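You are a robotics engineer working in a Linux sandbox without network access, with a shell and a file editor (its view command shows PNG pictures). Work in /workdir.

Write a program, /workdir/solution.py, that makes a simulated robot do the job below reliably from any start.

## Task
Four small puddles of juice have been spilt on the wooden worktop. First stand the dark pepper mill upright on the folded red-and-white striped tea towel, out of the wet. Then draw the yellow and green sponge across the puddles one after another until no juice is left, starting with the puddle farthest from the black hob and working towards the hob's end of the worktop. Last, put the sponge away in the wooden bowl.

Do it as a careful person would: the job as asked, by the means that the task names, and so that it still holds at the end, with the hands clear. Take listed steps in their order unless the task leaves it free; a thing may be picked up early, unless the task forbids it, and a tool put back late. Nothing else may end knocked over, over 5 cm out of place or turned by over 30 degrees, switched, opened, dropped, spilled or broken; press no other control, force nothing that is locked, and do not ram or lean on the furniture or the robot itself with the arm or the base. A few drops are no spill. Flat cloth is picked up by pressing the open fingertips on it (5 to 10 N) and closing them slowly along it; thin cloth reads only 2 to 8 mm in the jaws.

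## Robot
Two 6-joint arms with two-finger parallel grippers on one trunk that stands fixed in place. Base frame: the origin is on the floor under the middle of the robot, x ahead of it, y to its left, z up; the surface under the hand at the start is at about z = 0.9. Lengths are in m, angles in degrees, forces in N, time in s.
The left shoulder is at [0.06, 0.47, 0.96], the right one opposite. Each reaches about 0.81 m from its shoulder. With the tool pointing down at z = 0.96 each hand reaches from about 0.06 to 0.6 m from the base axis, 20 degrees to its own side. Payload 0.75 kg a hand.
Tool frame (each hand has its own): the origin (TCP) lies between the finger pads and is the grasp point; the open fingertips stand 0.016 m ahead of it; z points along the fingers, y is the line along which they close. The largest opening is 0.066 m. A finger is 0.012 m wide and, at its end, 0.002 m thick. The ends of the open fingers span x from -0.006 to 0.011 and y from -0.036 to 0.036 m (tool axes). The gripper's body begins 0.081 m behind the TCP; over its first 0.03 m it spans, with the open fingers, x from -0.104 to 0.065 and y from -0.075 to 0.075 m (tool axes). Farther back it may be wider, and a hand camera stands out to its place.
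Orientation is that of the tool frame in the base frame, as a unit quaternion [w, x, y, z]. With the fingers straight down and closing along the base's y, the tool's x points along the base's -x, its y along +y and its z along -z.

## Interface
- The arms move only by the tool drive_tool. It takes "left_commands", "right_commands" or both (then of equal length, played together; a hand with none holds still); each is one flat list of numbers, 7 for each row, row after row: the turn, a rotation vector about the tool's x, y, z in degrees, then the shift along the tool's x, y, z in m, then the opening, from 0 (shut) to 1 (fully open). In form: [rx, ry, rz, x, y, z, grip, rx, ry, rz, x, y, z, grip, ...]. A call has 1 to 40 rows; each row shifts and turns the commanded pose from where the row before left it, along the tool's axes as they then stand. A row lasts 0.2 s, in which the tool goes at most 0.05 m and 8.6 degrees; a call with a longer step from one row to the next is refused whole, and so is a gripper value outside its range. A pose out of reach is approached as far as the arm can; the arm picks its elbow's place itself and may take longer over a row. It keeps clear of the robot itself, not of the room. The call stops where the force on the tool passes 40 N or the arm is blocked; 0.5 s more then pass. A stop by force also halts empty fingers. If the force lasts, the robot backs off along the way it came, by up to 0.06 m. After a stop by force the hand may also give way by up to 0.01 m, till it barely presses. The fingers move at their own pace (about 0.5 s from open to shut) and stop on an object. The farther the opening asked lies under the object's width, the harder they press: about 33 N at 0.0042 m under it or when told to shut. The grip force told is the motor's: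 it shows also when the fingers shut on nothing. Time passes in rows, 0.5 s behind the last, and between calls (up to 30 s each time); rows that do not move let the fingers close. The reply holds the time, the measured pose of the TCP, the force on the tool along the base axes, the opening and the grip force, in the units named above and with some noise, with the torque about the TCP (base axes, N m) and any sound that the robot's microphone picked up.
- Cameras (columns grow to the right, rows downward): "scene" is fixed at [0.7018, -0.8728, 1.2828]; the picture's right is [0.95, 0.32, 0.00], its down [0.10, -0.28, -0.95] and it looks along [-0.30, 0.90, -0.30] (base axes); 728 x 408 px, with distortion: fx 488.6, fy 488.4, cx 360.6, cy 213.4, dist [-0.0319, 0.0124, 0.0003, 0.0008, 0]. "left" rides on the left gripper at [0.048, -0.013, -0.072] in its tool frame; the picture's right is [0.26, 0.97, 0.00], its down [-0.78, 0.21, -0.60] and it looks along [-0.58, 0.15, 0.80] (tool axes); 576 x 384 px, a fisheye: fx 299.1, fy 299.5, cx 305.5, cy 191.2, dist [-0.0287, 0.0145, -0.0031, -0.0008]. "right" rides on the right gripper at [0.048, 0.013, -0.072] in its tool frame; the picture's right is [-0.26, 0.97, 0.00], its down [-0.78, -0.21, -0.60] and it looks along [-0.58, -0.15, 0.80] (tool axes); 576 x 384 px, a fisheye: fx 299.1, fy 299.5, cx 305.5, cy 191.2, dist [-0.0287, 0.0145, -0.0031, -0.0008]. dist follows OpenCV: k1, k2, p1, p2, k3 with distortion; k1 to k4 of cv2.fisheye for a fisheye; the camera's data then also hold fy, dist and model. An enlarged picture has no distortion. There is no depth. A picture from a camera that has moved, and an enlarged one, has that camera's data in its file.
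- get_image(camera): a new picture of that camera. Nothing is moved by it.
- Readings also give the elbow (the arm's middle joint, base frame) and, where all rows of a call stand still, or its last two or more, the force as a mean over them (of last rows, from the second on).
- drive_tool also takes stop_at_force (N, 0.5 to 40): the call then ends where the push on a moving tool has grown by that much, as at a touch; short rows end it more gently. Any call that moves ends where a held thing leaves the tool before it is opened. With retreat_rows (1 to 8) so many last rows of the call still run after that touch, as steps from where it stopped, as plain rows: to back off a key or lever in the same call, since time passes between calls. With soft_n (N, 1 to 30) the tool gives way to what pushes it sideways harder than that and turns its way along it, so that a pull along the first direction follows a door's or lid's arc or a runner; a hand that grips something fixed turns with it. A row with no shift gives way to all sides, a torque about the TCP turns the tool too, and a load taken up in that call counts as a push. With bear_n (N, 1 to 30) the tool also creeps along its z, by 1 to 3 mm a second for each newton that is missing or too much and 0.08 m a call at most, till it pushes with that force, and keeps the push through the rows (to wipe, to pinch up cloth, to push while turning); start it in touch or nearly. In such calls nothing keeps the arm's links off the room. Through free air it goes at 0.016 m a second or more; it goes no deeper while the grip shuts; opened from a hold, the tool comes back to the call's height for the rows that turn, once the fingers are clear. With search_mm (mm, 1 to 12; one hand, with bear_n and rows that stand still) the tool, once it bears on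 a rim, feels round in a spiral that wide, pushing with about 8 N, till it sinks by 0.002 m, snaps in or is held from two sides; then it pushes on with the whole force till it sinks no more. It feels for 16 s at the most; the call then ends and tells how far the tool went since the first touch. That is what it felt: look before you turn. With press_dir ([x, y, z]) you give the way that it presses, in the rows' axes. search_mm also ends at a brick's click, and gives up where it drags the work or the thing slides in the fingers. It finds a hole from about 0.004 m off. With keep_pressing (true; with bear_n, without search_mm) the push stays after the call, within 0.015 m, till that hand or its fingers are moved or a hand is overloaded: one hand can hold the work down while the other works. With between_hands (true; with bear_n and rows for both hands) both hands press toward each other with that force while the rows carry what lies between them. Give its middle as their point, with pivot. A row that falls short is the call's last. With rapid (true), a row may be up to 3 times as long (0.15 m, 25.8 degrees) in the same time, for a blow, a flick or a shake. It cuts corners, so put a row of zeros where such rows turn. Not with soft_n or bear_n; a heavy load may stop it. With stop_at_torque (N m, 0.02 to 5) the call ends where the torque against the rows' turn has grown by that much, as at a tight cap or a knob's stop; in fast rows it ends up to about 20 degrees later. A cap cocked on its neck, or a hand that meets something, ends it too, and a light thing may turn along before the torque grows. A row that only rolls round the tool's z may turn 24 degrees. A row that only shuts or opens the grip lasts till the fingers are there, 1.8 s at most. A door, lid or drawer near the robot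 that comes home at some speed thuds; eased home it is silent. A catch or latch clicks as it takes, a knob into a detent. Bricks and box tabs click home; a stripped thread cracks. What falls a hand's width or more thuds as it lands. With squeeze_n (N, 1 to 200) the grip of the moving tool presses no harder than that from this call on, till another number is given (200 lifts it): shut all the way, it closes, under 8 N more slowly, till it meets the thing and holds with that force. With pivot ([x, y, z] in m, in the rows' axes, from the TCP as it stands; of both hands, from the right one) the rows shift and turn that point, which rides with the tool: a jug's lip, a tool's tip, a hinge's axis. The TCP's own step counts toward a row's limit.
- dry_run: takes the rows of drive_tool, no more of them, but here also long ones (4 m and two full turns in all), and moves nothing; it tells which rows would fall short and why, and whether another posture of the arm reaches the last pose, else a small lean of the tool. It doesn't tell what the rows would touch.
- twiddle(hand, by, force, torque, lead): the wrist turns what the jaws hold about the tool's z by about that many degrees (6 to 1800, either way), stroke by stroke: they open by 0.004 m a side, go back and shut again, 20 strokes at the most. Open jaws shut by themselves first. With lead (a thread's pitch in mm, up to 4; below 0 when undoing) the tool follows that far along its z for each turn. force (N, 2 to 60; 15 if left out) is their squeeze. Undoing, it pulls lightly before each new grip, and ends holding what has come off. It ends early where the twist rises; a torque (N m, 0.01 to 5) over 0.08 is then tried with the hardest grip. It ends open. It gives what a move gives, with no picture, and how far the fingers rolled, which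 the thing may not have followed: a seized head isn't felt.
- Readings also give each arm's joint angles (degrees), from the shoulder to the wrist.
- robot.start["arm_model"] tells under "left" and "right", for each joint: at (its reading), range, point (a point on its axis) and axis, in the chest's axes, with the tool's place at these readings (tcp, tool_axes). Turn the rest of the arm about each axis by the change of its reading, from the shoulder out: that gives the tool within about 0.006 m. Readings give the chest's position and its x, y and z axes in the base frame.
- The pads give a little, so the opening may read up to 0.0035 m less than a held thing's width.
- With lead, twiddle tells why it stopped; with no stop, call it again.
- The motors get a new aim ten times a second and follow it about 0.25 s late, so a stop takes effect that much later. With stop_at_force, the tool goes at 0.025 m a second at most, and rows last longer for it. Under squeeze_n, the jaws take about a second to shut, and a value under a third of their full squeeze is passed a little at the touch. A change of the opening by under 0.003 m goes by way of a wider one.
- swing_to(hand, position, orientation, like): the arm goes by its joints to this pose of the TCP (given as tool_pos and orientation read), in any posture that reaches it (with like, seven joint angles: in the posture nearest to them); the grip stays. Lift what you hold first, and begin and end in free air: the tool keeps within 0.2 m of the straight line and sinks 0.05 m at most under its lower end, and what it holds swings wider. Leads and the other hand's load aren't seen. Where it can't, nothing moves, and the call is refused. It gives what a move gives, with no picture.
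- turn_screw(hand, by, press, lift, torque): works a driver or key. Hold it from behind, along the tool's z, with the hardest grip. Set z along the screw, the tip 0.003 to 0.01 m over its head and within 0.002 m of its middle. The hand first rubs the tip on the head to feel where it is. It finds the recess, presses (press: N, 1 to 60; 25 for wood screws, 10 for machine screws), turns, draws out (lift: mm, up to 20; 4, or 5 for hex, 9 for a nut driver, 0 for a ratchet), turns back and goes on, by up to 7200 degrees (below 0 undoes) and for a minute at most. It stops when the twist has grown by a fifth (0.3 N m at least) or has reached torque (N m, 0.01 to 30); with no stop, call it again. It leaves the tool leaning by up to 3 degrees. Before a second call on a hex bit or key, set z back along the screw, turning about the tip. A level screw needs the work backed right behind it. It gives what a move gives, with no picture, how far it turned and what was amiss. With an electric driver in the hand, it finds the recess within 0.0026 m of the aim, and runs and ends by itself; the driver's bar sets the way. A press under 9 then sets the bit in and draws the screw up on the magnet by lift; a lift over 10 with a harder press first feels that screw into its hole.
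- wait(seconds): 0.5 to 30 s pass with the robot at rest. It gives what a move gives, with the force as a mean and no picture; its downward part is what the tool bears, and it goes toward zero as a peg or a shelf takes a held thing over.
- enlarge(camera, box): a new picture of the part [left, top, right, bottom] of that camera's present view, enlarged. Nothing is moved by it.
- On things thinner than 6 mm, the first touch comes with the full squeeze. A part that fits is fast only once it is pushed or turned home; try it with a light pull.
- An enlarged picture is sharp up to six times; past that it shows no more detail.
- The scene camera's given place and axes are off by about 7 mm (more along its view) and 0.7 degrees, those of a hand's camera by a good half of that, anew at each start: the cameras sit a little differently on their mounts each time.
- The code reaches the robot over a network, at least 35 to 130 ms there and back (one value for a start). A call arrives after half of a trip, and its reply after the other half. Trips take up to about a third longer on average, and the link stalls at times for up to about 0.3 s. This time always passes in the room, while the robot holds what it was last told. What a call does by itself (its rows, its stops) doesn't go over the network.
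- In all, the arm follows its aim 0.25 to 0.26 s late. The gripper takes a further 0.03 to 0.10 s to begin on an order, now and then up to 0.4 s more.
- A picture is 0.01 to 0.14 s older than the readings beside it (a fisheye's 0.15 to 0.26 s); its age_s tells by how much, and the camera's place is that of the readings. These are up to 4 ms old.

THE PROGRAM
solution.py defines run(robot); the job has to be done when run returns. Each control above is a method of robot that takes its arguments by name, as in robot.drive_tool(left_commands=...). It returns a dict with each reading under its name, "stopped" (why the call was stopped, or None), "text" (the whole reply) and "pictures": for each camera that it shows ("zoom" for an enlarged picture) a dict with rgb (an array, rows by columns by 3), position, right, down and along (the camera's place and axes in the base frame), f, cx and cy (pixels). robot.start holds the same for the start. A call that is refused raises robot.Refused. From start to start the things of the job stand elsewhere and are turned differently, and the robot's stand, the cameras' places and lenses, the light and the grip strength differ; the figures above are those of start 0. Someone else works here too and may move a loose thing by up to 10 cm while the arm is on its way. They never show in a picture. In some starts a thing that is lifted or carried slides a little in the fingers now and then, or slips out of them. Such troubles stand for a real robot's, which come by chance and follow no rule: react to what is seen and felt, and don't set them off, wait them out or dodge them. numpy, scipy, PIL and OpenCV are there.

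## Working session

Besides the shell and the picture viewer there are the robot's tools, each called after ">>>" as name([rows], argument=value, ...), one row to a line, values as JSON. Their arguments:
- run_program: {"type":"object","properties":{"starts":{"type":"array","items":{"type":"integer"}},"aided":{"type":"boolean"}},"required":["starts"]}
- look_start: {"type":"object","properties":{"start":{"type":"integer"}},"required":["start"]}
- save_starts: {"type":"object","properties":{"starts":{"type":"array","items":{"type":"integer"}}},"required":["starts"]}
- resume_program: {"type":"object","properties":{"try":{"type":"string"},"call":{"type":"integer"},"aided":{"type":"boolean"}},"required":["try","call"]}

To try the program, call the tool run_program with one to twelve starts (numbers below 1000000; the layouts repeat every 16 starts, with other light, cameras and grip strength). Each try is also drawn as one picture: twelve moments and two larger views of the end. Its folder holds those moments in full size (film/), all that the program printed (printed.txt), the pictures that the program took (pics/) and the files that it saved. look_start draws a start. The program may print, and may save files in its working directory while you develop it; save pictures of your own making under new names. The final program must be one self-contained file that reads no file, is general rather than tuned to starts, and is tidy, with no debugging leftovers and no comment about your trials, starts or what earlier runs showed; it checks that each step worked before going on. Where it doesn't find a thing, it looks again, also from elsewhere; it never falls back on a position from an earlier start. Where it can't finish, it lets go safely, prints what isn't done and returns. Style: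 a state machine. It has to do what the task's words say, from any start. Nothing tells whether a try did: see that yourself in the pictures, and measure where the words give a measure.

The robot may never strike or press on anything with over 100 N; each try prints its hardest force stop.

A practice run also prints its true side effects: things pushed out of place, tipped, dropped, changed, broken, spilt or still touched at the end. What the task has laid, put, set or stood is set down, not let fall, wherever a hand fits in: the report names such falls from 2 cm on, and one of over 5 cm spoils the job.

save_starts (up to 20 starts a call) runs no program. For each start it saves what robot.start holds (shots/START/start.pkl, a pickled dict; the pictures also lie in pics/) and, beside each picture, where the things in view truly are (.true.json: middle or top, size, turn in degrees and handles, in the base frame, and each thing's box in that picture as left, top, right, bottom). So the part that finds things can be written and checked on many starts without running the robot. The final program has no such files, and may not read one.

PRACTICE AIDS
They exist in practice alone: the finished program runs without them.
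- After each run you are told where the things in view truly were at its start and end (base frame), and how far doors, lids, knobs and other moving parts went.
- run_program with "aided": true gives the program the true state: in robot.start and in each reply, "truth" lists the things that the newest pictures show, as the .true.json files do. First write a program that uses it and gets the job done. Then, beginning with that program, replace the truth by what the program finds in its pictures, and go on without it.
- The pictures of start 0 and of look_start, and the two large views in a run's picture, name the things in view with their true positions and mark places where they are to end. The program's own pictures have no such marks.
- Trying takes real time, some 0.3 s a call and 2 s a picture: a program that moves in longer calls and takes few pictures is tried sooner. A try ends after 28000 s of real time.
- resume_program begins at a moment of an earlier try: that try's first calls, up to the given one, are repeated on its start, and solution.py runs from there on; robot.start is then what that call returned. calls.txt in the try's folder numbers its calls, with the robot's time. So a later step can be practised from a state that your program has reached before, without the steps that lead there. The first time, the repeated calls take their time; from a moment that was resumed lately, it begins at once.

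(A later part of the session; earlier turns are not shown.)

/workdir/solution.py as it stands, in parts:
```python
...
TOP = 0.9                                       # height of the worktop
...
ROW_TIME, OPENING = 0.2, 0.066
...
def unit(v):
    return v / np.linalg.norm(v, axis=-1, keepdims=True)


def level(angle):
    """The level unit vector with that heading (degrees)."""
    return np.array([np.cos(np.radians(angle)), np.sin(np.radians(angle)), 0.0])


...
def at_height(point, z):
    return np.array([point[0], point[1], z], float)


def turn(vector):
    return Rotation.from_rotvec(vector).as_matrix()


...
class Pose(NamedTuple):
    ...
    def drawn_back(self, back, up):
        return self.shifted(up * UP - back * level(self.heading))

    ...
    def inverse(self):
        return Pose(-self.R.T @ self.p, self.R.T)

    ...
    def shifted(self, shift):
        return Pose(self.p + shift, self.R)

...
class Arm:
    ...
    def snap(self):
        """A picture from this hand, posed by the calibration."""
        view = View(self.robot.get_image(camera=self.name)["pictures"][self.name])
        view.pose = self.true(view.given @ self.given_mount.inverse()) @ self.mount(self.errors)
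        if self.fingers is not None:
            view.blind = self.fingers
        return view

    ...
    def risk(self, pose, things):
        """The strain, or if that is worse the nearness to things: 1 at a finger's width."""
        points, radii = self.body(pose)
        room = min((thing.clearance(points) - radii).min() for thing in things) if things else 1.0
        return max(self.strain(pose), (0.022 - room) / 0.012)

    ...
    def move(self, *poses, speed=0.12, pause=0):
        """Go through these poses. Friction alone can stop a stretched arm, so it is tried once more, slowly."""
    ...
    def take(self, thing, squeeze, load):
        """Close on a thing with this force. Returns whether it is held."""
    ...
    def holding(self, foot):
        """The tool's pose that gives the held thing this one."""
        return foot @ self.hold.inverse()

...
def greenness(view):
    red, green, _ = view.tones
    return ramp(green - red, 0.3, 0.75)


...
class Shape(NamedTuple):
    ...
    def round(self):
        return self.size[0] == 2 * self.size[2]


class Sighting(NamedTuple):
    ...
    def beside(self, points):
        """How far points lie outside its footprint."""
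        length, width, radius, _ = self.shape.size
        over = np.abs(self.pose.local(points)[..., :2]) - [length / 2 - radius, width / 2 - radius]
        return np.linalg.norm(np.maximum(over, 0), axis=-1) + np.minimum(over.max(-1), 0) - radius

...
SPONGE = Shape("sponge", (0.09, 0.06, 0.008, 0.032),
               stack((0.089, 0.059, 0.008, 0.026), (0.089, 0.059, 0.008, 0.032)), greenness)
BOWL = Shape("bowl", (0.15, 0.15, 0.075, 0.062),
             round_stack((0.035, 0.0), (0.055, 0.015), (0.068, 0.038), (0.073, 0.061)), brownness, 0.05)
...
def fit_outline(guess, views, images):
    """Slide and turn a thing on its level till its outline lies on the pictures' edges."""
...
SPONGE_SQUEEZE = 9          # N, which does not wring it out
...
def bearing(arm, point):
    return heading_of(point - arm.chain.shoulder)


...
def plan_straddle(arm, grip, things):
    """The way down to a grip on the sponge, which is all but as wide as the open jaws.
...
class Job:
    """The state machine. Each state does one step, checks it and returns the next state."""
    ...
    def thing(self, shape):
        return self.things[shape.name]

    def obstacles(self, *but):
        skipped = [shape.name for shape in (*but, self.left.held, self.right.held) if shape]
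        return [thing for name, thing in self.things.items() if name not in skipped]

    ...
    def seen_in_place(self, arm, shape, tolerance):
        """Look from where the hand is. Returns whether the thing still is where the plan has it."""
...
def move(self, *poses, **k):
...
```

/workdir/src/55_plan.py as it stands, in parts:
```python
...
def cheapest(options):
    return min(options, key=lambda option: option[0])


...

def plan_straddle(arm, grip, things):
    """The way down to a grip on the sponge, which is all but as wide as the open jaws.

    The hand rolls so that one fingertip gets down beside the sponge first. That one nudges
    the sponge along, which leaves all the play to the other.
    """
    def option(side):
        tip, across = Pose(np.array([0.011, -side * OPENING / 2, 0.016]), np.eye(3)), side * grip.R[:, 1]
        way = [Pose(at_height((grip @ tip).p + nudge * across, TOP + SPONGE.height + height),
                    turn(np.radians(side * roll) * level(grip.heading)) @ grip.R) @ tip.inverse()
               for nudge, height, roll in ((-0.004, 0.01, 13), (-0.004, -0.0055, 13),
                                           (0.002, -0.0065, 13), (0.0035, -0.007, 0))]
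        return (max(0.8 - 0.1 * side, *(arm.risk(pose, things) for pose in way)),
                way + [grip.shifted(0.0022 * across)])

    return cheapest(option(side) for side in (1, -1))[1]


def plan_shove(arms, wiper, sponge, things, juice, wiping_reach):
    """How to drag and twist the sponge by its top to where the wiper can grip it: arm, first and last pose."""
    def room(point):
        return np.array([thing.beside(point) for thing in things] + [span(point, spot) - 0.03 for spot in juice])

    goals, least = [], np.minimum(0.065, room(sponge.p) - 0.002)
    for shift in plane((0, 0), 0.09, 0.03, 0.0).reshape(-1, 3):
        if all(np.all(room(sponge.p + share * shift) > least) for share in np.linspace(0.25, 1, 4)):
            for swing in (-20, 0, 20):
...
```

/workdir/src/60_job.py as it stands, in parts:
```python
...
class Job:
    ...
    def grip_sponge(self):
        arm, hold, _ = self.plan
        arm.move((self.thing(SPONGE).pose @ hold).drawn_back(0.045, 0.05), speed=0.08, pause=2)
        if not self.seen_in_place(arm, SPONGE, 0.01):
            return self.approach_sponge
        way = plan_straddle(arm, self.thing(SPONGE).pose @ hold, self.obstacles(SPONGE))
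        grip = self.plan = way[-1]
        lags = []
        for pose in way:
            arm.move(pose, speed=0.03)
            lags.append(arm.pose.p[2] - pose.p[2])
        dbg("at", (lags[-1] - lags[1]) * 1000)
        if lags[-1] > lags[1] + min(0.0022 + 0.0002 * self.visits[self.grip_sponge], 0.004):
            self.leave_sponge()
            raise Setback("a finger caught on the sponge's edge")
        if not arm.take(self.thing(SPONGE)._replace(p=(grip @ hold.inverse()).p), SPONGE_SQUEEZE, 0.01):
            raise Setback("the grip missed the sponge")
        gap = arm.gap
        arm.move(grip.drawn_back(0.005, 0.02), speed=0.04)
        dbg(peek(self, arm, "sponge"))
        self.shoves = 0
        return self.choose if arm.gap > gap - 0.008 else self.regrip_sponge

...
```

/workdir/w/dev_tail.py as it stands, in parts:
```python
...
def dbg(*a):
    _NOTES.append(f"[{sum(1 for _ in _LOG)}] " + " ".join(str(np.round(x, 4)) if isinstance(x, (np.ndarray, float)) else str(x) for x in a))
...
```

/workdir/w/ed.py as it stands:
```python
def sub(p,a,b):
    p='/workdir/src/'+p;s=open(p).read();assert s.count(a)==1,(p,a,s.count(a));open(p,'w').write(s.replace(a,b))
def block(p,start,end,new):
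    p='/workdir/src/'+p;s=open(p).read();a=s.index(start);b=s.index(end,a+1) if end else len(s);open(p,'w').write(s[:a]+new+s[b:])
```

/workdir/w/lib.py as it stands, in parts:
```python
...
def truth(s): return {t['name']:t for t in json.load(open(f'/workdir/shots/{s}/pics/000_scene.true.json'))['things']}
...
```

```bash
cd /workdir/w; cat > entry.py <<'E'

# ---- entry experiment (development only)
_rng = np.random.default_rng()
def _truth(job):
    t = job.robot.truth["sponge"]; return np.array(t["centre"])
def grip_sponge(self):
    arm, hold, _ = self.plan
    arm.move((self.thing(SPONGE).pose @ hold).drawn_back(0.045, 0.05), speed=0.08, pause=2)
    if not self.seen_in_place(arm, SPONGE, 0.01):
        return self.approach_sponge
    way = plan_straddle(arm, self.thing(SPONGE).pose @ hold, self.obstacles(SPONGE))
    grip = self.plan = way[-1]
    across = unit(at_height(way[2].p - way[1].p, 0)); across = grip.R[:, 1] * np.sign(across @ grip.R[:, 1])
    lags, log = [], []
    c0 = _truth(self)
    for i, pose in enumerate(way):
        arm.move(pose, speed=0.03, pause=2 * (i == 0))
        if i == 0:
            view = arm.snap(); old = self.thing(SPONGE)
            new = fit_outline(old, [view], [greenness(view)])
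            log.append(f"seen {(new.p - old.p) @ across * 1000:.1f} along {(new.p - old.p) @ level(grip.heading) * 1000:.1f} yaw {new.yaw - old.yaw:.1f} q {new.quality:.2f} |")
        d = _truth(self) - c0
        log.append(f"[{(arm.pose.p - pose.p) @ across * 1000:.1f} {(arm.pose.p - pose.p)[2] * 1000:.1f} > {d @ across * 1000:.0f} {d[2] * 1000:.0f}]")
        lags.append(arm.pose.p[2] - pose.p[2])
    ok = arm.take(self.thing(SPONGE)._replace(p=(grip @ hold.inverse()).p), SPONGE_SQUEEZE, 0.01)
    dbg("ENTRY", round(grip.heading), round(grip.tilt), round(float(across @ grip.R[:, 1])), *log, f"{(_truth(self) - c0) @ across * 1000:.0f}", arm.gap)
    if not ok or self.visits[self.grip_sponge] >= 6:
        return None
    arm.move(grip.drawn_back(0.005, 0.02), speed=0.04)
    point = np.array([_rng.uniform(0.53, 0.58), _rng.uniform(-0.1, 0.03), TOP])
    while self.thing(BOWL).beside(point) < 0.11: point[1] += 0.01
    self.plan = arm.holding(Sighting(SPONGE, point, bearing(arm, point) + _rng.uniform(-25, 20)).pose)
    return self.regrip_sponge
Job.grip_sponge = grip_sponge
_survey = Job.survey
def survey(self):
    nxt = _survey(self); self.mill_done = True
    return nxt
Job.survey = survey
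E
cd ..; cat src/[0-9]*.py w/entry.py w/dev_tail.py > solution.py
```

```text
(no output)
```

>>> run_program(starts=[1010,1003,204], aided=true)

```text
start 1010: the program ran to its end; ended at 331 s after 175 calls; force stops 0; side effects: sponge is still touched; picture: runs/028_start1010/film.png
truly, at the start (base frame, m): pepper mill middle [0.582, 0.272, 0.937], turned -40.0 degrees; folded tea towel middle [0.314, 0.436, 0.908], turned 119.0 degrees; sponge middle [0.534, 0.118, 0.916]; wooden bowl middle [0.508, -0.27, 0.931], turned 150.0 degrees; kitchen scale tare button middle [0.534, -0.525, 0.919], slid to -0.0 (shut 0.0, open 0.002); head of the pepper mill middle [0.582, 0.272, 1.004], turned to 0.0 degrees (shut 0.0, open 360.0); tied bunch of rosemary middle [0.659, 0.323, 1.055], turned -89.0 degrees; kitchen scale middle [0.62, -0.47, 0.909], turned -90.0 degrees; ramekin middle [0.57, -0.66, 0.923], turned -90.0 degrees
truly, at the end (base frame, m): pepper mill middle [0.582, 0.272, 0.937], turned -40.0 degrees; folded tea towel middle [0.314, 0.436, 0.908], turned 119.0 degrees; sponge middle [0.537, -0.006, 0.916]; wooden bowl middle [0.508, -0.27, 0.931], turned 150.0 degrees; head of the pepper mill middle [0.582, 0.272, 1.004], turned to 0.0 degrees (shut 0.0, open 360.0); faceted glass middle [0.672, 0.313, 0.948], turned -40.0 degrees; big steel bowl of curd cheese middle [0.823, 0.194, 0.942], turned -90.0 degrees; front white chopping board middle [0.843, -0.225, 0.904], turned -90.0 degrees; tied bunch of rosemary middle [0.659, 0.323, 1.055], turned -89.0 degrees; steel bowl of chopped herbs middle [0.94, -0.031, 0.935], turned -90.0 degrees
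truly, parts that move: kitchen scale tare button slides from 0 (shut) to 2 (open) mm: -0 at the start, -0 to -0 on the way, -0 at the end; head of the pepper mill turns from 0 (shut) to 360 (open) degrees: 0 at the start, 0 to 0 on the way, 0 at the end
Not done: not all juice is wiped up; the sponge is not in the bowl.

start 1003: the program ran to its end; ended at 287 s after 152 calls; force stops 0; side effects: sponge is still touched; picture: runs/028_start1003/film.png
truly, at the start (base frame, m): pepper mill middle [0.582, 0.272, 0.937], turned -40.0 degrees; folded tea towel middle [0.357, 0.408, 0.908], turned -158.0 degrees; sponge middle [0.618, 0.003, 0.916]; wooden bowl middle [0.584, -0.244, 0.931], turned -89.0 degrees; head of the pepper mill middle [0.582, 0.272, 1.004], turned to 0.0 degrees (shut 0.0, open 360.0); kitchen scale tare button middle [0.534, -0.525, 0.919], slid to -0.0 (shut 0.0, open 0.002); tied bunch of rosemary middle [0.659, 0.323, 1.055], turned -89.0 degrees; kitchen scale middle [0.62, -0.47, 0.909], turned -90.0 degrees; ramekin middle [0.57, -0.66, 0.923], turned -90.0 degrees; faceted glass middle [0.672, 0.313, 0.948], turned -40.0 degrees
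truly, at the end (base frame, m): pepper mill middle [0.582, 0.272, 0.937], turned -40.0 degrees; folded tea towel middle [0.357, 0.408, 0.908], turned -158.0 degrees; sponge middle [0.577, -0.015, 0.916]; wooden bowl middle [0.584, -0.244, 0.931], turned -89.0 degrees; head of the pepper mill middle [0.582, 0.272, 1.004], turned to 0.0 degrees (shut 0.0, open 360.0); front white chopping board middle [0.843, -0.225, 0.904], turned -90.0 degrees; big steel bowl of curd cheese middle [0.823, 0.194, 0.942], turned -90.0 degrees; faceted glass middle [0.672, 0.313, 0.948], turned -40.0 degrees; steel bowl of chopped herbs middle [0.94, -0.031, 0.935], turned -90.0 degrees; tied bunch of rosemary middle [0.659, 0.323, 1.055], turned -89.0 degrees; kitchen scale middle [0.62, -0.47, 0.909], turned -90.0 degrees; sprig of rosemary middle [0.815, -0.387, 0.909], turned 2.0 degrees
truly, parts that move: head of the pepper mill turns from 0 (shut) to 360 (open) degrees: 0 at the start, 0 to 0 on the way, 0 at the end; kitchen scale tare button slides from 0 (shut) to 2 (open) mm: -0 at the start, -0 to -0 on the way, -0 at the end
Not done: not all juice is wiped up; the sponge is not in the bowl.

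start 204: the program ran to its end; ended at 305 s after 161 calls; force stops 0; side effects: sponge is still touched; picture: runs/028_start204/film.png
truly, at the start (base frame, m): pepper mill middle [0.582, 0.222, 0.937], turned -40.0 degrees; folded tea towel middle [0.38, 0.301, 0.908], turned 75.0 degrees; sponge middle [0.63, 0.003, 0.916]; wooden bowl middle [0.564, -0.306, 0.931], turned -41.0 degrees
truly, at the end (base frame, m): pepper mill middle [0.582, 0.222, 0.937], turned -40.0 degrees; folded tea towel middle [0.38, 0.301, 0.908], turned 75.0 degrees; sponge middle [0.551, -0.095, 0.916]; wooden bowl middle [0.564, -0.306, 0.931], turned -41.0 degrees; head of the pepper mill middle [0.582, 0.222, 1.004], turned to 0.0 degrees (shut 0.0, open 360.0); front white chopping board middle [0.843, -0.275, 0.904], turned -90.0 degrees; big steel bowl of curd cheese middle [0.823, 0.144, 0.942], turned -90.0 degrees; faceted glass middle [0.672, 0.263, 0.948], turned -40.0 degrees; steel bowl of chopped herbs middle [0.94, -0.081, 0.935], turned -90.0 degrees; tied bunch of rosemary middle [0.659, 0.273, 1.055], turned -89.0 degrees; kitchen scale middle [0.62, -0.52, 0.909], turned -90.0 degrees; sprig of rosemary middle [0.815, -0.437, 0.909], turned 2.0 degrees
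truly, parts that move: head of the pepper mill turns from 0 (shut) to 360 (open) degrees: 0 at the start, 0 to 0 on the way, 0 at the end; kitchen scale tare button slides from 0 (shut) to 2 (open) mm: -0 at the start, -0 to -0 on the way, -0 at the end
Not done: not all juice is wiped up; the sponge is not in the bowl.
```

```bash
cd /workdir; grep -h "ENTRY\|SETBACK\|Error" runs/028*/notes.txt | cut -c1-220
```

```text
[40] ENTRY 18 54 1 seen -1.2 along 1.2 yaw 1.9 q 0.86 | [1.2 -1.3 > 0 0] [-0.3 -4.2 > 0 0] [0.9 -1.7 > 2 0] [0.9 -1.9 > 4 0] [1.2 -3.9 > 4 0] 4 0.0413
[62] ENTRY 42 46 1 seen -2.2 along 1.9 yaw 0.7 q 0.77 | [0.5 -1.2 > 0 0] [-1.6 -4.4 > 0 0] [0.4 -5.2 > 1 0] [-0.6 -0.8 > 3 0] [0.1 -3.1 > 3 0] 4 0.0424
[84] ENTRY 22 54 1 seen -1.2 along 1.7 yaw 1.5 q 0.82 | [0.9 0.3 > 0 0] [-1.8 -2.5 > 0 0] [-0.8 0.0 > 2 0] [1.3 0.4 > 5 0] [0.6 -1.4 > 5 0] 6 0.0379
[106] ENTRY 46 46 1 seen -2.2 along 1.4 yaw 0.9 q 0.77 | [-0.1 -0.6 > 0 0] [-2.3 -3.6 > 0 0] [0.0 -3.3 > 2 1] [-1.4 0.0 > 3 0] [-0.5 -0.9 > 4 0] 4 0.0402
[128] ENTRY 14 54 1 seen -1.2 along 0.7 yaw 1.6 q 0.87 | [-0.9 1.1 > 0 0] [-3.6 -2.5 > 0 0] [-0.6 -0.0 > 1 0] [0.7 0.1 > 4 0] [0.9 -0.9 > 4 0] 4 0.0407
[152] ENTRY 56 46 1 seen -2.4 along 2.0 yaw 1.0 q 0.77 | [-0.8 -0.6 > 0 0] [-1.0 -2.9 > 0 0] [-1.3 0.4 > 1 0] [0.1 -0.8 > 5 0] [1.3 -4.2 > 6 0] 5 0.0441
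[52] ENTRY 17 54 1 seen -0.4 along -0.4 yaw 0.2 q 0.75 | [0.8 -1.6 > 0 0] [-1.1 -2.9 > 0 0] [0.9 -1.3 > 2 0] [0.1 -1.7 > 3 0] [0.9 -2.5 > 3 0] 2 0.0428
[74] ENTRY 28 54 -1 seen -1.5 along -0.4 yaw -0.9 q 0.81 | [-0.8 -1.0 > 0 0] [-1.5 -1.5 > 0 0] [-0.8 1.0 > 0 0] [-1.4 0.2 > 1 0] [-0.6 -0.6 > 1 0] -1 0.0429
[96] ENTRY 20 54 1 seen -0.9 along -0.3 yaw 1.0 q 0.79 | [1.1 -0.7 > 0 0] [-0.5 -1.6 > 0 0] [0.5 -1.3 > 2 0] [0.8 -1.7 > 4 0] [1.2 -2.3 > 4 0] 2 0.0431
[118] ENTRY 54 54 1 seen -0.8 along -0.1 yaw 0.8 q 0.81 | [0.2 -1.8 > 0 0] [-1.2 -2.8 > 0 0] [0.8 0.3 > 1 1] [0.1 0.3 > 4 0] [0.6 -3.3 > 4 0] 2 0.0415
[153] ENTRY 69 54 1 seen -0.0 along -0.7 yaw 0.6 q 0.92 | [-0.2 -3.2 > 0 0] [-0.3 -2.9 > 0 0] [0.4 0.0 > 1 0] [0.3 -0.4 > 3 0] [1.2 -2.5 > 4 0] 2 0.0451
[175] ENTRY 45 46 1 seen -1.4 along -0.2 yaw 1.1 q 0.77 | [0.8 -1.0 > 0 0] [0.3 -1.8 > 0 0] [0.5 -3.1 > 1 0] [0.8 0.2 > 3 0] [0.9 -2.5 > 3 0] 3 0.0432
[51] ENTRY 70 54 -1 seen -0.9 along 0.2 yaw -0.2 q 0.96 | [0.3 -1.4 > 0 0] [-0.6 -2.9 > 0 0] [0.7 -1.3 > 2 0] [-0.4 -1.1 > 2 0] [0.3 -3.0 > 3 0] 3 0.0479
[73] ENTRY 42 46 1 seen -1.6 along 1.3 yaw 0.9 q 0.77 | [-0.5 -0.5 > 0 0] [-2.0 -2.4 > 0 0] [-0.6 -3.1 > 1 0] [0.1 0.6 > 4 1] [0.8 -1.9 > 4 0] 4 0.0493
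[95] ENTRY 52 46 1 seen -1.3 along 0.9 yaw 1.3 q 0.88 | [-0.1 0.3 > 0 0] [-2.1 -2.4 > 0 0] [0.1 1.1 > 1 1] [0.6 1.1 > 3 0] [-0.4 -1.1 > 3 0] 3 0.0493
[117] ENTRY 54 46 1 seen -1.1 along 1.3 yaw 0.9 q 0.83 | [-0.7 -0.5 > 0 0] [-1.4 -2.7 > 0 0] [0.5 0.3 > 1 1] [-0.3 0.2 > 3 0] [0.9 -2.2 > 3 0] 3 0.0498
[139] ENTRY 26 46 1 seen -1.5 along 1.9 yaw 0.2 q 0.74 | [0.5 -0.3 > 0 0] [-0.9 -2.6 > 0 0] [0.3 0.4 > 2 0] [-0.3 -0.7 > 3 0] [-0.0 -2.1 > 3 0] 2 0.0497
[161] ENTRY 47 46 1 seen -1.1 along 1.4 yaw 1.2 q 0.85 | [0.8 0.1 > 0 0] [-0.2 -1.5 > 0 0] [0.0 -0.0 > 1 1] [1.0 1.0 > 4 1] [1.1 -1.3 > 4 0] 2 0.0496
```

```bash
cd /workdir/w; cat > /tmp/p.py <<'E'
from ed import *
block('55_plan.py','def plan_straddle','def plan_shove','''def plan_straddle(arm, grip, sponge, things):
    """The way down to a grip on the sponge, which is all but as wide as the open jaws.

    The hand rolls so that one fingertip gets down beside the sponge first. That one nudges the sponge
    along, which leaves all the play to the other. It keeps sinking meanwhile, so as not to tip it.
    """
    def option(side):
        tip, across = Pose(np.array([0.011, -side * OPENING / 2, 0.016]), np.eye(3)), side * grip.R[:, 1]
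        way = [Pose(at_height((grip @ tip).p + nudge * across, TOP + sponge.shape.height + height),
                    turn(np.radians(side * roll) * level(grip.heading)) @ grip.R) @ tip.inverse()
               for nudge, height, roll in ((-0.006, 0.01, 15), (-0.006, -0.004, 15),
                                           (0.0015, -0.009, 15), (0.0028, -0.011, 0))]
        return (max(0.8 - 0.1 * side, *(arm.risk(pose, things) for pose in way)),
                way + [grip.shifted(0.0018 * across)])

    return cheapest(option(side) for side in (1, -1))[1]


''')
sub('60_job.py','plan_straddle(arm, self.thing(SPONGE).pose @ hold, self.obstacles(SPONGE))','plan_straddle(arm, self.thing(SPONGE).pose @ hold, self.thing(SPONGE), self.obstacles(SPONGE))')
sub('60_job.py','min(0.0022 + 0.0002 * self.visits[self.grip_sponge], 0.004)','min(0.003 + 0.0002 * self.visits[self.grip_sponge], 0.0045)')
E
PYTHONPATH=. python3 /tmp/p.py; sed -i 's/@ hold, self.obstacles(SPONGE))/@ hold, self.thing(SPONGE), self.obstacles(SPONGE))/' entry.py; cd ..; cat src/[0-9]*.py w/entry.py w/dev_tail.py > solution.py
```

```text
(no output)
```

>>> run_program(starts=[1010,1021,1031,204], aided=true)

```text
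start 1010: the program ran to its end; ended at 322 s after 161 calls; force stops 0; side effects: sponge is still touched; picture: runs/029_start1010/film.png
truly, at the start (base frame, m): pepper mill middle [0.582, 0.272, 0.937], turned -40.0 degrees; folded tea towel middle [0.314, 0.436, 0.908], turned 119.0 degrees; sponge middle [0.534, 0.118, 0.916]; wooden bowl middle [0.508, -0.27, 0.931], turned 150.0 degrees; kitchen scale tare button middle [0.534, -0.525, 0.919], slid to -0.0 (shut 0.0, open 0.002); head of the pepper mill middle [0.582, 0.272, 1.004], turned to 0.0 degrees (shut 0.0, open 360.0); tied bunch of rosemary middle [0.659, 0.323, 1.055], turned -89.0 degrees; kitchen scale middle [0.62, -0.47, 0.909], turned -90.0 degrees; ramekin middle [0.57, -0.66, 0.923], turned -90.0 degrees
truly, at the end (base frame, m): pepper mill middle [0.582, 0.272, 0.937], turned -40.0 degrees; folded tea towel middle [0.314, 0.436, 0.908], turned 119.0 degrees; sponge middle [0.581, 0.006, 0.916]; wooden bowl middle [0.508, -0.27, 0.931], turned 150.0 degrees; top of the pepper mill middle [0.582, 0.272, 0.972], turned -40.0 degrees; head of the pepper mill middle [0.582, 0.272, 1.004], turned to 0.0 degrees (shut 0.0, open 360.0); big steel bowl of curd cheese middle [0.823, 0.194, 0.942], turned -90.0 degrees; faceted glass middle [0.672, 0.313, 0.948], turned -40.0 degrees; front white chopping board middle [0.843, -0.225, 0.904], turned -90.0 degrees; tied bunch of rosemary middle [0.659, 0.323, 1.055], turned -89.0 degrees; steel bowl of chopped herbs middle [0.94, -0.031, 0.935], turned -90.0 degrees
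truly, parts that move: kitchen scale tare button slides from 0 (shut) to 2 (open) mm: -0 at the start, -0 to -0 on the way, -0 at the end; head of the pepper mill turns from 0 (shut) to 360 (open) degrees: 0 at the start, 0 to 0 on the way, 0 at the end
regrip_sponge: the sponge slipped out of the fingers
Not done: not all juice is wiped up; the sponge is not in the bowl.

start 1021: the program ran to its end; ended at 342 s after 164 calls; force stops 0; side effects: sponge is still touched; picture: runs/029_start1021/film.png
truly, at the start (base frame, m): pepper mill middle [0.632, 0.272, 0.937], turned -40.0 degrees; folded tea towel middle [0.385, 0.37, 0.908], turned -49.0 degrees; sponge middle [0.617, 0.036, 0.916]; wooden bowl middle [0.635, -0.222, 0.931], turned -81.0 degrees; kitchen scale tare button middle [0.584, -0.525, 0.919], slid to -0.0 (shut 0.0, open 0.002); ramekin middle [0.62, -0.66, 0.923], turned -90.0 degrees; kitchen scale middle [0.67, -0.47, 0.909], turned -90.0 degrees
truly, at the end (base frame, m): pepper mill middle [0.632, 0.272, 0.937], turned -40.0 degrees; folded tea towel middle [0.385, 0.37, 0.908], turned -49.0 degrees; sponge middle [0.539, 0.026, 0.916]; wooden bowl middle [0.635, -0.222, 0.931], turned -81.0 degrees; head of the pepper mill middle [0.632, 0.272, 1.004], turned to 0.0 degrees (shut 0.0, open 360.0); faceted glass middle [0.722, 0.313, 0.948], turned -40.0 degrees; tied bunch of rosemary middle [0.709, 0.323, 1.055], turned -89.0 degrees; big steel bowl of curd cheese middle [0.873, 0.194, 0.942], turned -90.0 degrees; front white chopping board middle [0.893, -0.225, 0.904], turned -90.0 degrees
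truly, parts that move: kitchen scale tare button slides from 0 (shut) to 2 (open) mm: -0 at the start, -0 to -0 on the way, -0 at the end; head of the pepper mill turns from 0 (shut) to 360 (open) degrees: 0 at the start, 0 to 0 on the way, 0 at the end
regrip_sponge: the sponge slipped out of the fingers
Not done: not all juice is wiped up; the sponge is not in the bowl.

start 1031: the program ran to its end; ended at 312 s after 159 calls; force stops 0; side effects: sponge is still touched; picture: runs/029_start1031/film.png
truly, at the start (base frame, m): pepper mill middle [0.582, 0.222, 0.937], turned -40.0 degrees; folded tea towel middle [0.423, 0.383, 0.908], turned 159.0 degrees; sponge middle [0.577, -0.051, 0.916]; wooden bowl middle [0.585, -0.23, 0.931], turned -90.0 degrees
truly, at the end (base frame, m): pepper mill middle [0.582, 0.222, 0.937], turned -40.0 degrees; folded tea towel middle [0.423, 0.383, 0.908], turned 159.0 degrees; sponge middle [0.554, -0.051, 0.916]; wooden bowl middle [0.585, -0.23, 0.931], turned -90.0 degrees; head of the pepper mill middle [0.582, 0.222, 1.004], turned to 0.0 degrees (shut 0.0, open 360.0); big steel bowl of curd cheese middle [0.823, 0.144, 0.942], turned -90.0 degrees; faceted glass middle [0.672, 0.263, 0.948], turned -40.0 degrees; front white chopping board middle [0.843, -0.275, 0.904], turned -90.0 degrees; tied bunch of rosemary middle [0.659, 0.273, 1.055], turned -89.0 degrees; steel bowl of chopped herbs middle [0.94, -0.081, 0.935], turned -90.0 degrees; tablespoon in the cheese middle [0.903, 0.22, 0.966], turned -144.0 degrees
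truly, parts that move: kitchen scale tare button slides from 0 (shut) to 2 (open) mm: -0 at the start, -0 to -0 on the way, -0 at the end; head of the pepper mill turns from 0 (shut) to 360 (open) degrees: 0 at the start, 0 to 0 on the way, 0 at the end
regrip_sponge: the sponge slipped out of the fingers
Not done: not all juice is wiped up; the sponge is not in the bowl.

start 204: the program ran to its end; ended at 311 s after 161 calls; force stops 0; side effects: sponge is still touched; picture: runs/029_start204/film.png
truly, at the start (base frame, m): pepper mill middle [0.582, 0.222, 0.937], turned -40.0 degrees; folded tea towel middle [0.38, 0.301, 0.908], turned 75.0 degrees; sponge middle [0.63, 0.003, 0.916]; wooden bowl middle [0.564, -0.306, 0.931], turned -41.0 degrees
truly, at the end (base frame, m): pepper mill middle [0.582, 0.222, 0.937], turned -40.0 degrees; folded tea towel middle [0.38, 0.301, 0.908], turned 75.0 degrees; sponge middle [0.563, 0.03, 0.916]; wooden bowl middle [0.564, -0.306, 0.931], turned -41.0 degrees; top of the pepper mill middle [0.582, 0.222, 0.972], turned -40.0 degrees; head of the pepper mill middle [0.582, 0.222, 1.004], turned to 0.0 degrees (shut 0.0, open 360.0); faceted glass middle [0.672, 0.263, 0.948], turned -40.0 degrees; big steel bowl of curd cheese middle [0.823, 0.144, 0.942], turned -90.0 degrees; tied bunch of rosemary middle [0.659, 0.273, 1.055], turned -89.0 degrees; tablespoon in the cheese middle [0.903, 0.22, 0.966], turned -144.0 degrees; steel bowl of chopped herbs middle [0.94, -0.081, 0.935], turned -90.0 degrees; front white chopping board middle [0.843, -0.275, 0.904], turned -90.0 degrees
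truly, parts that move: head of the pepper mill turns from 0 (shut) to 360 (open) degrees: 0 at the start, 0 to 0 on the way, 0 at the end; kitchen scale tare button slides from 0 (shut) to 2 (open) mm: -0 at the start, -0 to -0 on the way, -0 at the end
Not done: not all juice is wiped up; the sponge is not in the bowl.
```

```bash
cd /workdir; grep -h "ENTRY\|SETBACK\|Error" runs/029*/notes.txt | cut -c1-220
```

```text
[52] ENTRY 18 54 1 seen -1.6 along 0.0 yaw 0.9 q 0.80 | [0.5 -2.3 > 0 0] [0.0 -3.3 > 0 0] [-0.0 -1.2 > 1 0] [0.5 -2.1 > 3 0] [1.2 -2.2 > 3 0] 4 0.0436
[76] ENTRY 49 46 1 seen -2.6 along -0.3 yaw 1.2 q 0.76 | [-0.7 -1.8 > 0 0] [-0.7 -1.8 > 0 0] [0.2 -1.9 > 1 0] [-0.5 -0.2 > 2 0] [0.6 -2.1 > 3 0] 2 0.0456
[98] ENTRY 27 54 -1 seen -0.8 along -0.3 yaw 0.4 q 0.88 | [0.2 -1.5 > 0 0] [-1.9 -2.7 > 0 0] [0.6 0.2 > 0 0] [0.4 -0.3 > 1 0] [0.2 -2.0 > 1 0] -1 0.0432
[120] ENTRY 25 54 -1 seen -1.2 along -0.2 yaw 0.2 q 0.81 | [-0.4 -0.6 > 0 0] [-1.0 -3.1 > 0 0] [0.6 0.5 > 0 0] [1.1 1.9 > 2 4] [2.4 2.0 > 5 6] 4 0.0392
[122] SETBACK the sponge slipped out of the fingers
[139] ENTRY 35 46 1 seen -1.4 along -0.7 yaw 0.5 q 0.77 | [-0.4 -1.2 > 0 0] [-0.7 -2.0 > 0 0] [-0.5 -2.1 > 0 0] [-0.6 -1.7 > 2 0] [-0.2 -2.3 > 2 0] 0 0.042
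[161] ENTRY 28 54 1 seen -1.4 along -0.4 yaw 1.6 q 0.81 | [-0.1 -1.2 > 0 0] [-1.5 -4.1 > 0 0] [-0.6 -1.5 > 1 0] [-0.8 -2.1 > 2 0] [0.3 -2.8 > 3 0] 2 0.0441
[53] ENTRY 56 54 1 seen -1.4 along 0.4 yaw 1.4 q 0.84 | [-0.4 -1.9 > 0 0] [-0.7 -3.5 > 0 0] [0.4 -0.8 > 3 0] [0.9 -1.6 > 4 0] [1.3 -3.7 > 4 0] 3 0.0399
[79] ENTRY 32 46 1 seen -0.8 along -0.1 yaw 0.8 q 0.84 | [0.7 -0.4 > 0 0] [0.1 -2.1 > 0 0] [-0.4 -1.0 > 0 0] [-0.1 0.7 > 3 0] [0.3 -0.5 > 3 0] 3 0.0419
[101] ENTRY 49 46 1 seen -1.3 along 0.1 yaw 1.1 q 0.80 | [1.8 -0.6 > 0 0] [1.8 -2.1 > 0 0] [-0.2 0.4 > 2 0] [0.5 -0.4 > 4 0] [2.1 -0.9 > 6 0] 5 0.0399
[123] ENTRY 52 46 -1 seen -1.0 along 0.9 yaw 0.2 q 0.69 | [-0.5 -2.7 > 0 0] [-2.8 -3.5 > 0 0] [-0.2 -5.4 > 0 0] [-0.6 1.5 > 2 3] [1.1 2.5 > 5 5] 6 0.0398
[125] SETBACK the sponge slipped out of the fingers
[142] ENTRY 40 46 1 seen -1.3 along -0.4 yaw 1.2 q 0.89 | [1.2 -1.4 > 0 0] [0.7 -2.9 > 0 0] [0.0 -2.4 > 1 0] [0.7 -3.1 > 4 0] [1.6 -2.3 > 4 0] 3 0.0393
[164] ENTRY 49 46 1 seen -1.8 along 0.6 yaw 0.9 q 0.76 | [2.2 -1.4 > 0 0] [0.7 -2.8 > 0 0] [-0.1 -3.9 > 1 0] [0.1 1.8 > 3 0] [1.0 -3.1 > 3 0] 2 0.0439
[52] ENTRY 62 46 -1 seen -2.2 along 3.5 yaw -2.1 q 0.60 | [1.1 -0.7 > 0 0] [-0.7 -3.2 > 0 0] [1.5 -0.5 > 2 0] [-0.1 -0.9 > 2 0] [1.2 -3.5 > 3 0] 3 0.05
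[74] ENTRY 15 46 1 seen -2.9 along 0.4 yaw 0.8 q 0.73 | [0.2 -0.6 > 0 0] [-1.8 -3.1 > 0 0] [-0.8 -0.1 > 1 0] [-0.8 -0.2 > 2 0] [0.1 -2.1 > 3 0] 3 0.0508
[96] ENTRY 20 46 1 seen -2.4 along 0.3 yaw 1.0 q 0.75 | [0.2 -0.8 > 0 0] [-2.7 -3.8 > 0 0] [-1.3 -1.0 > 1 0] [-1.8 -1.2 > 2 0] [-0.8 -3.5 > 2 0] 2 0.0511
[118] ENTRY 18 46 1 seen -1.2 along 0.8 yaw -1.4 q 0.74 | [-0.1 -0.8 > 0 0] [-3.7 -3.7 > 0 0] [-1.0 -0.3 > 0 0] [-0.5 1.0 > 2 3] [2.4 3.1 > 4 5] 4 0.0471
[120] SETBACK the sponge slipped out of the fingers
[137] ENTRY 37 46 1 seen -2.3 along 0.4 yaw 0.8 q 0.75 | [-0.4 -1.8 > 0 0] [-1.4 -4.2 > 0 0] [-1.4 -6.1 > 0 0] [-1.6 -0.2 > 1 1] [-0.8 -4.4 > 1 0] 1 0.0505
[159] ENTRY 30 46 -1 seen -2.3 along 4.4 yaw -0.6 q 0.59 | [0.8 -0.5 > 0 0] [-0.0 -2.6 > 0 0] [1.2 -2.5 > 1 0] [0.7 0.8 > 2 0] [1.8 -2.8 > 2 0] 3 0.0496
[51] ENTRY 76 54 -1 seen -1.6 along -1.2 yaw 0.3 q 1.00 | [-1.0 0.7 > 0 0] [-1.7 -2.7 > 0 0] [0.8 -0.8 > 1 0] [-0.3 -2.0 > 2 0] [0.2 -2.9 > 2 0] 2 0.0465
[73] ENTRY 58 46 1 seen -1.7 along 1.8 yaw 1.1 q 0.81 | [-1.2 -0.6 > 0 0] [-2.2 -1.9 > 0 0] [0.1 1.1 > 0 0] [-1.1 0.5 > 1 0] [0.4 -2.2 > 2 0] 2 0.05
[95] ENTRY 19 46 1 seen -1.3 along 0.4 yaw 1.2 q 0.88 | [-0.1 1.3 > 0 0] [-1.4 -2.2 > 0 0] [-1.0 -0.5 > 0 0] [-0.9 0.4 > 2 0] [-0.5 -2.2 > 2 0] 2 0.0496
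[117] ENTRY 30 46 1 seen -1.3 along 1.2 yaw 0.1 q 0.76 | [-0.8 -0.6 > 0 0] [-1.6 -3.5 > 0 0] [-0.1 -2.3 > 0 0] [-0.9 -1.8 > 1 0] [-0.4 -3.4 > 2 0] 1 0.0496
[139] ENTRY 43 46 1 seen -2.1 along 1.3 yaw 0.6 q 0.75 | [-0.2 -0.7 > 0 0] [-0.8 -3.5 > 0 0] [-0.1 -1.8 > 1 0] [-0.4 0.3 > 3 0] [0.8 -2.5 > 4 0] 3 0.0496
[161] ENTRY 26 54 1 seen -0.7 along 0.6 yaw 1.4 q 0.96 | [-0.0 -1.9 > 0 0] [-2.1 -4.3 > 0 0] [-0.3 -1.6 > 1 0] [1.3 -1.5 > 4 0] [0.8 -3.7 > 4 0] 3 0.05
```

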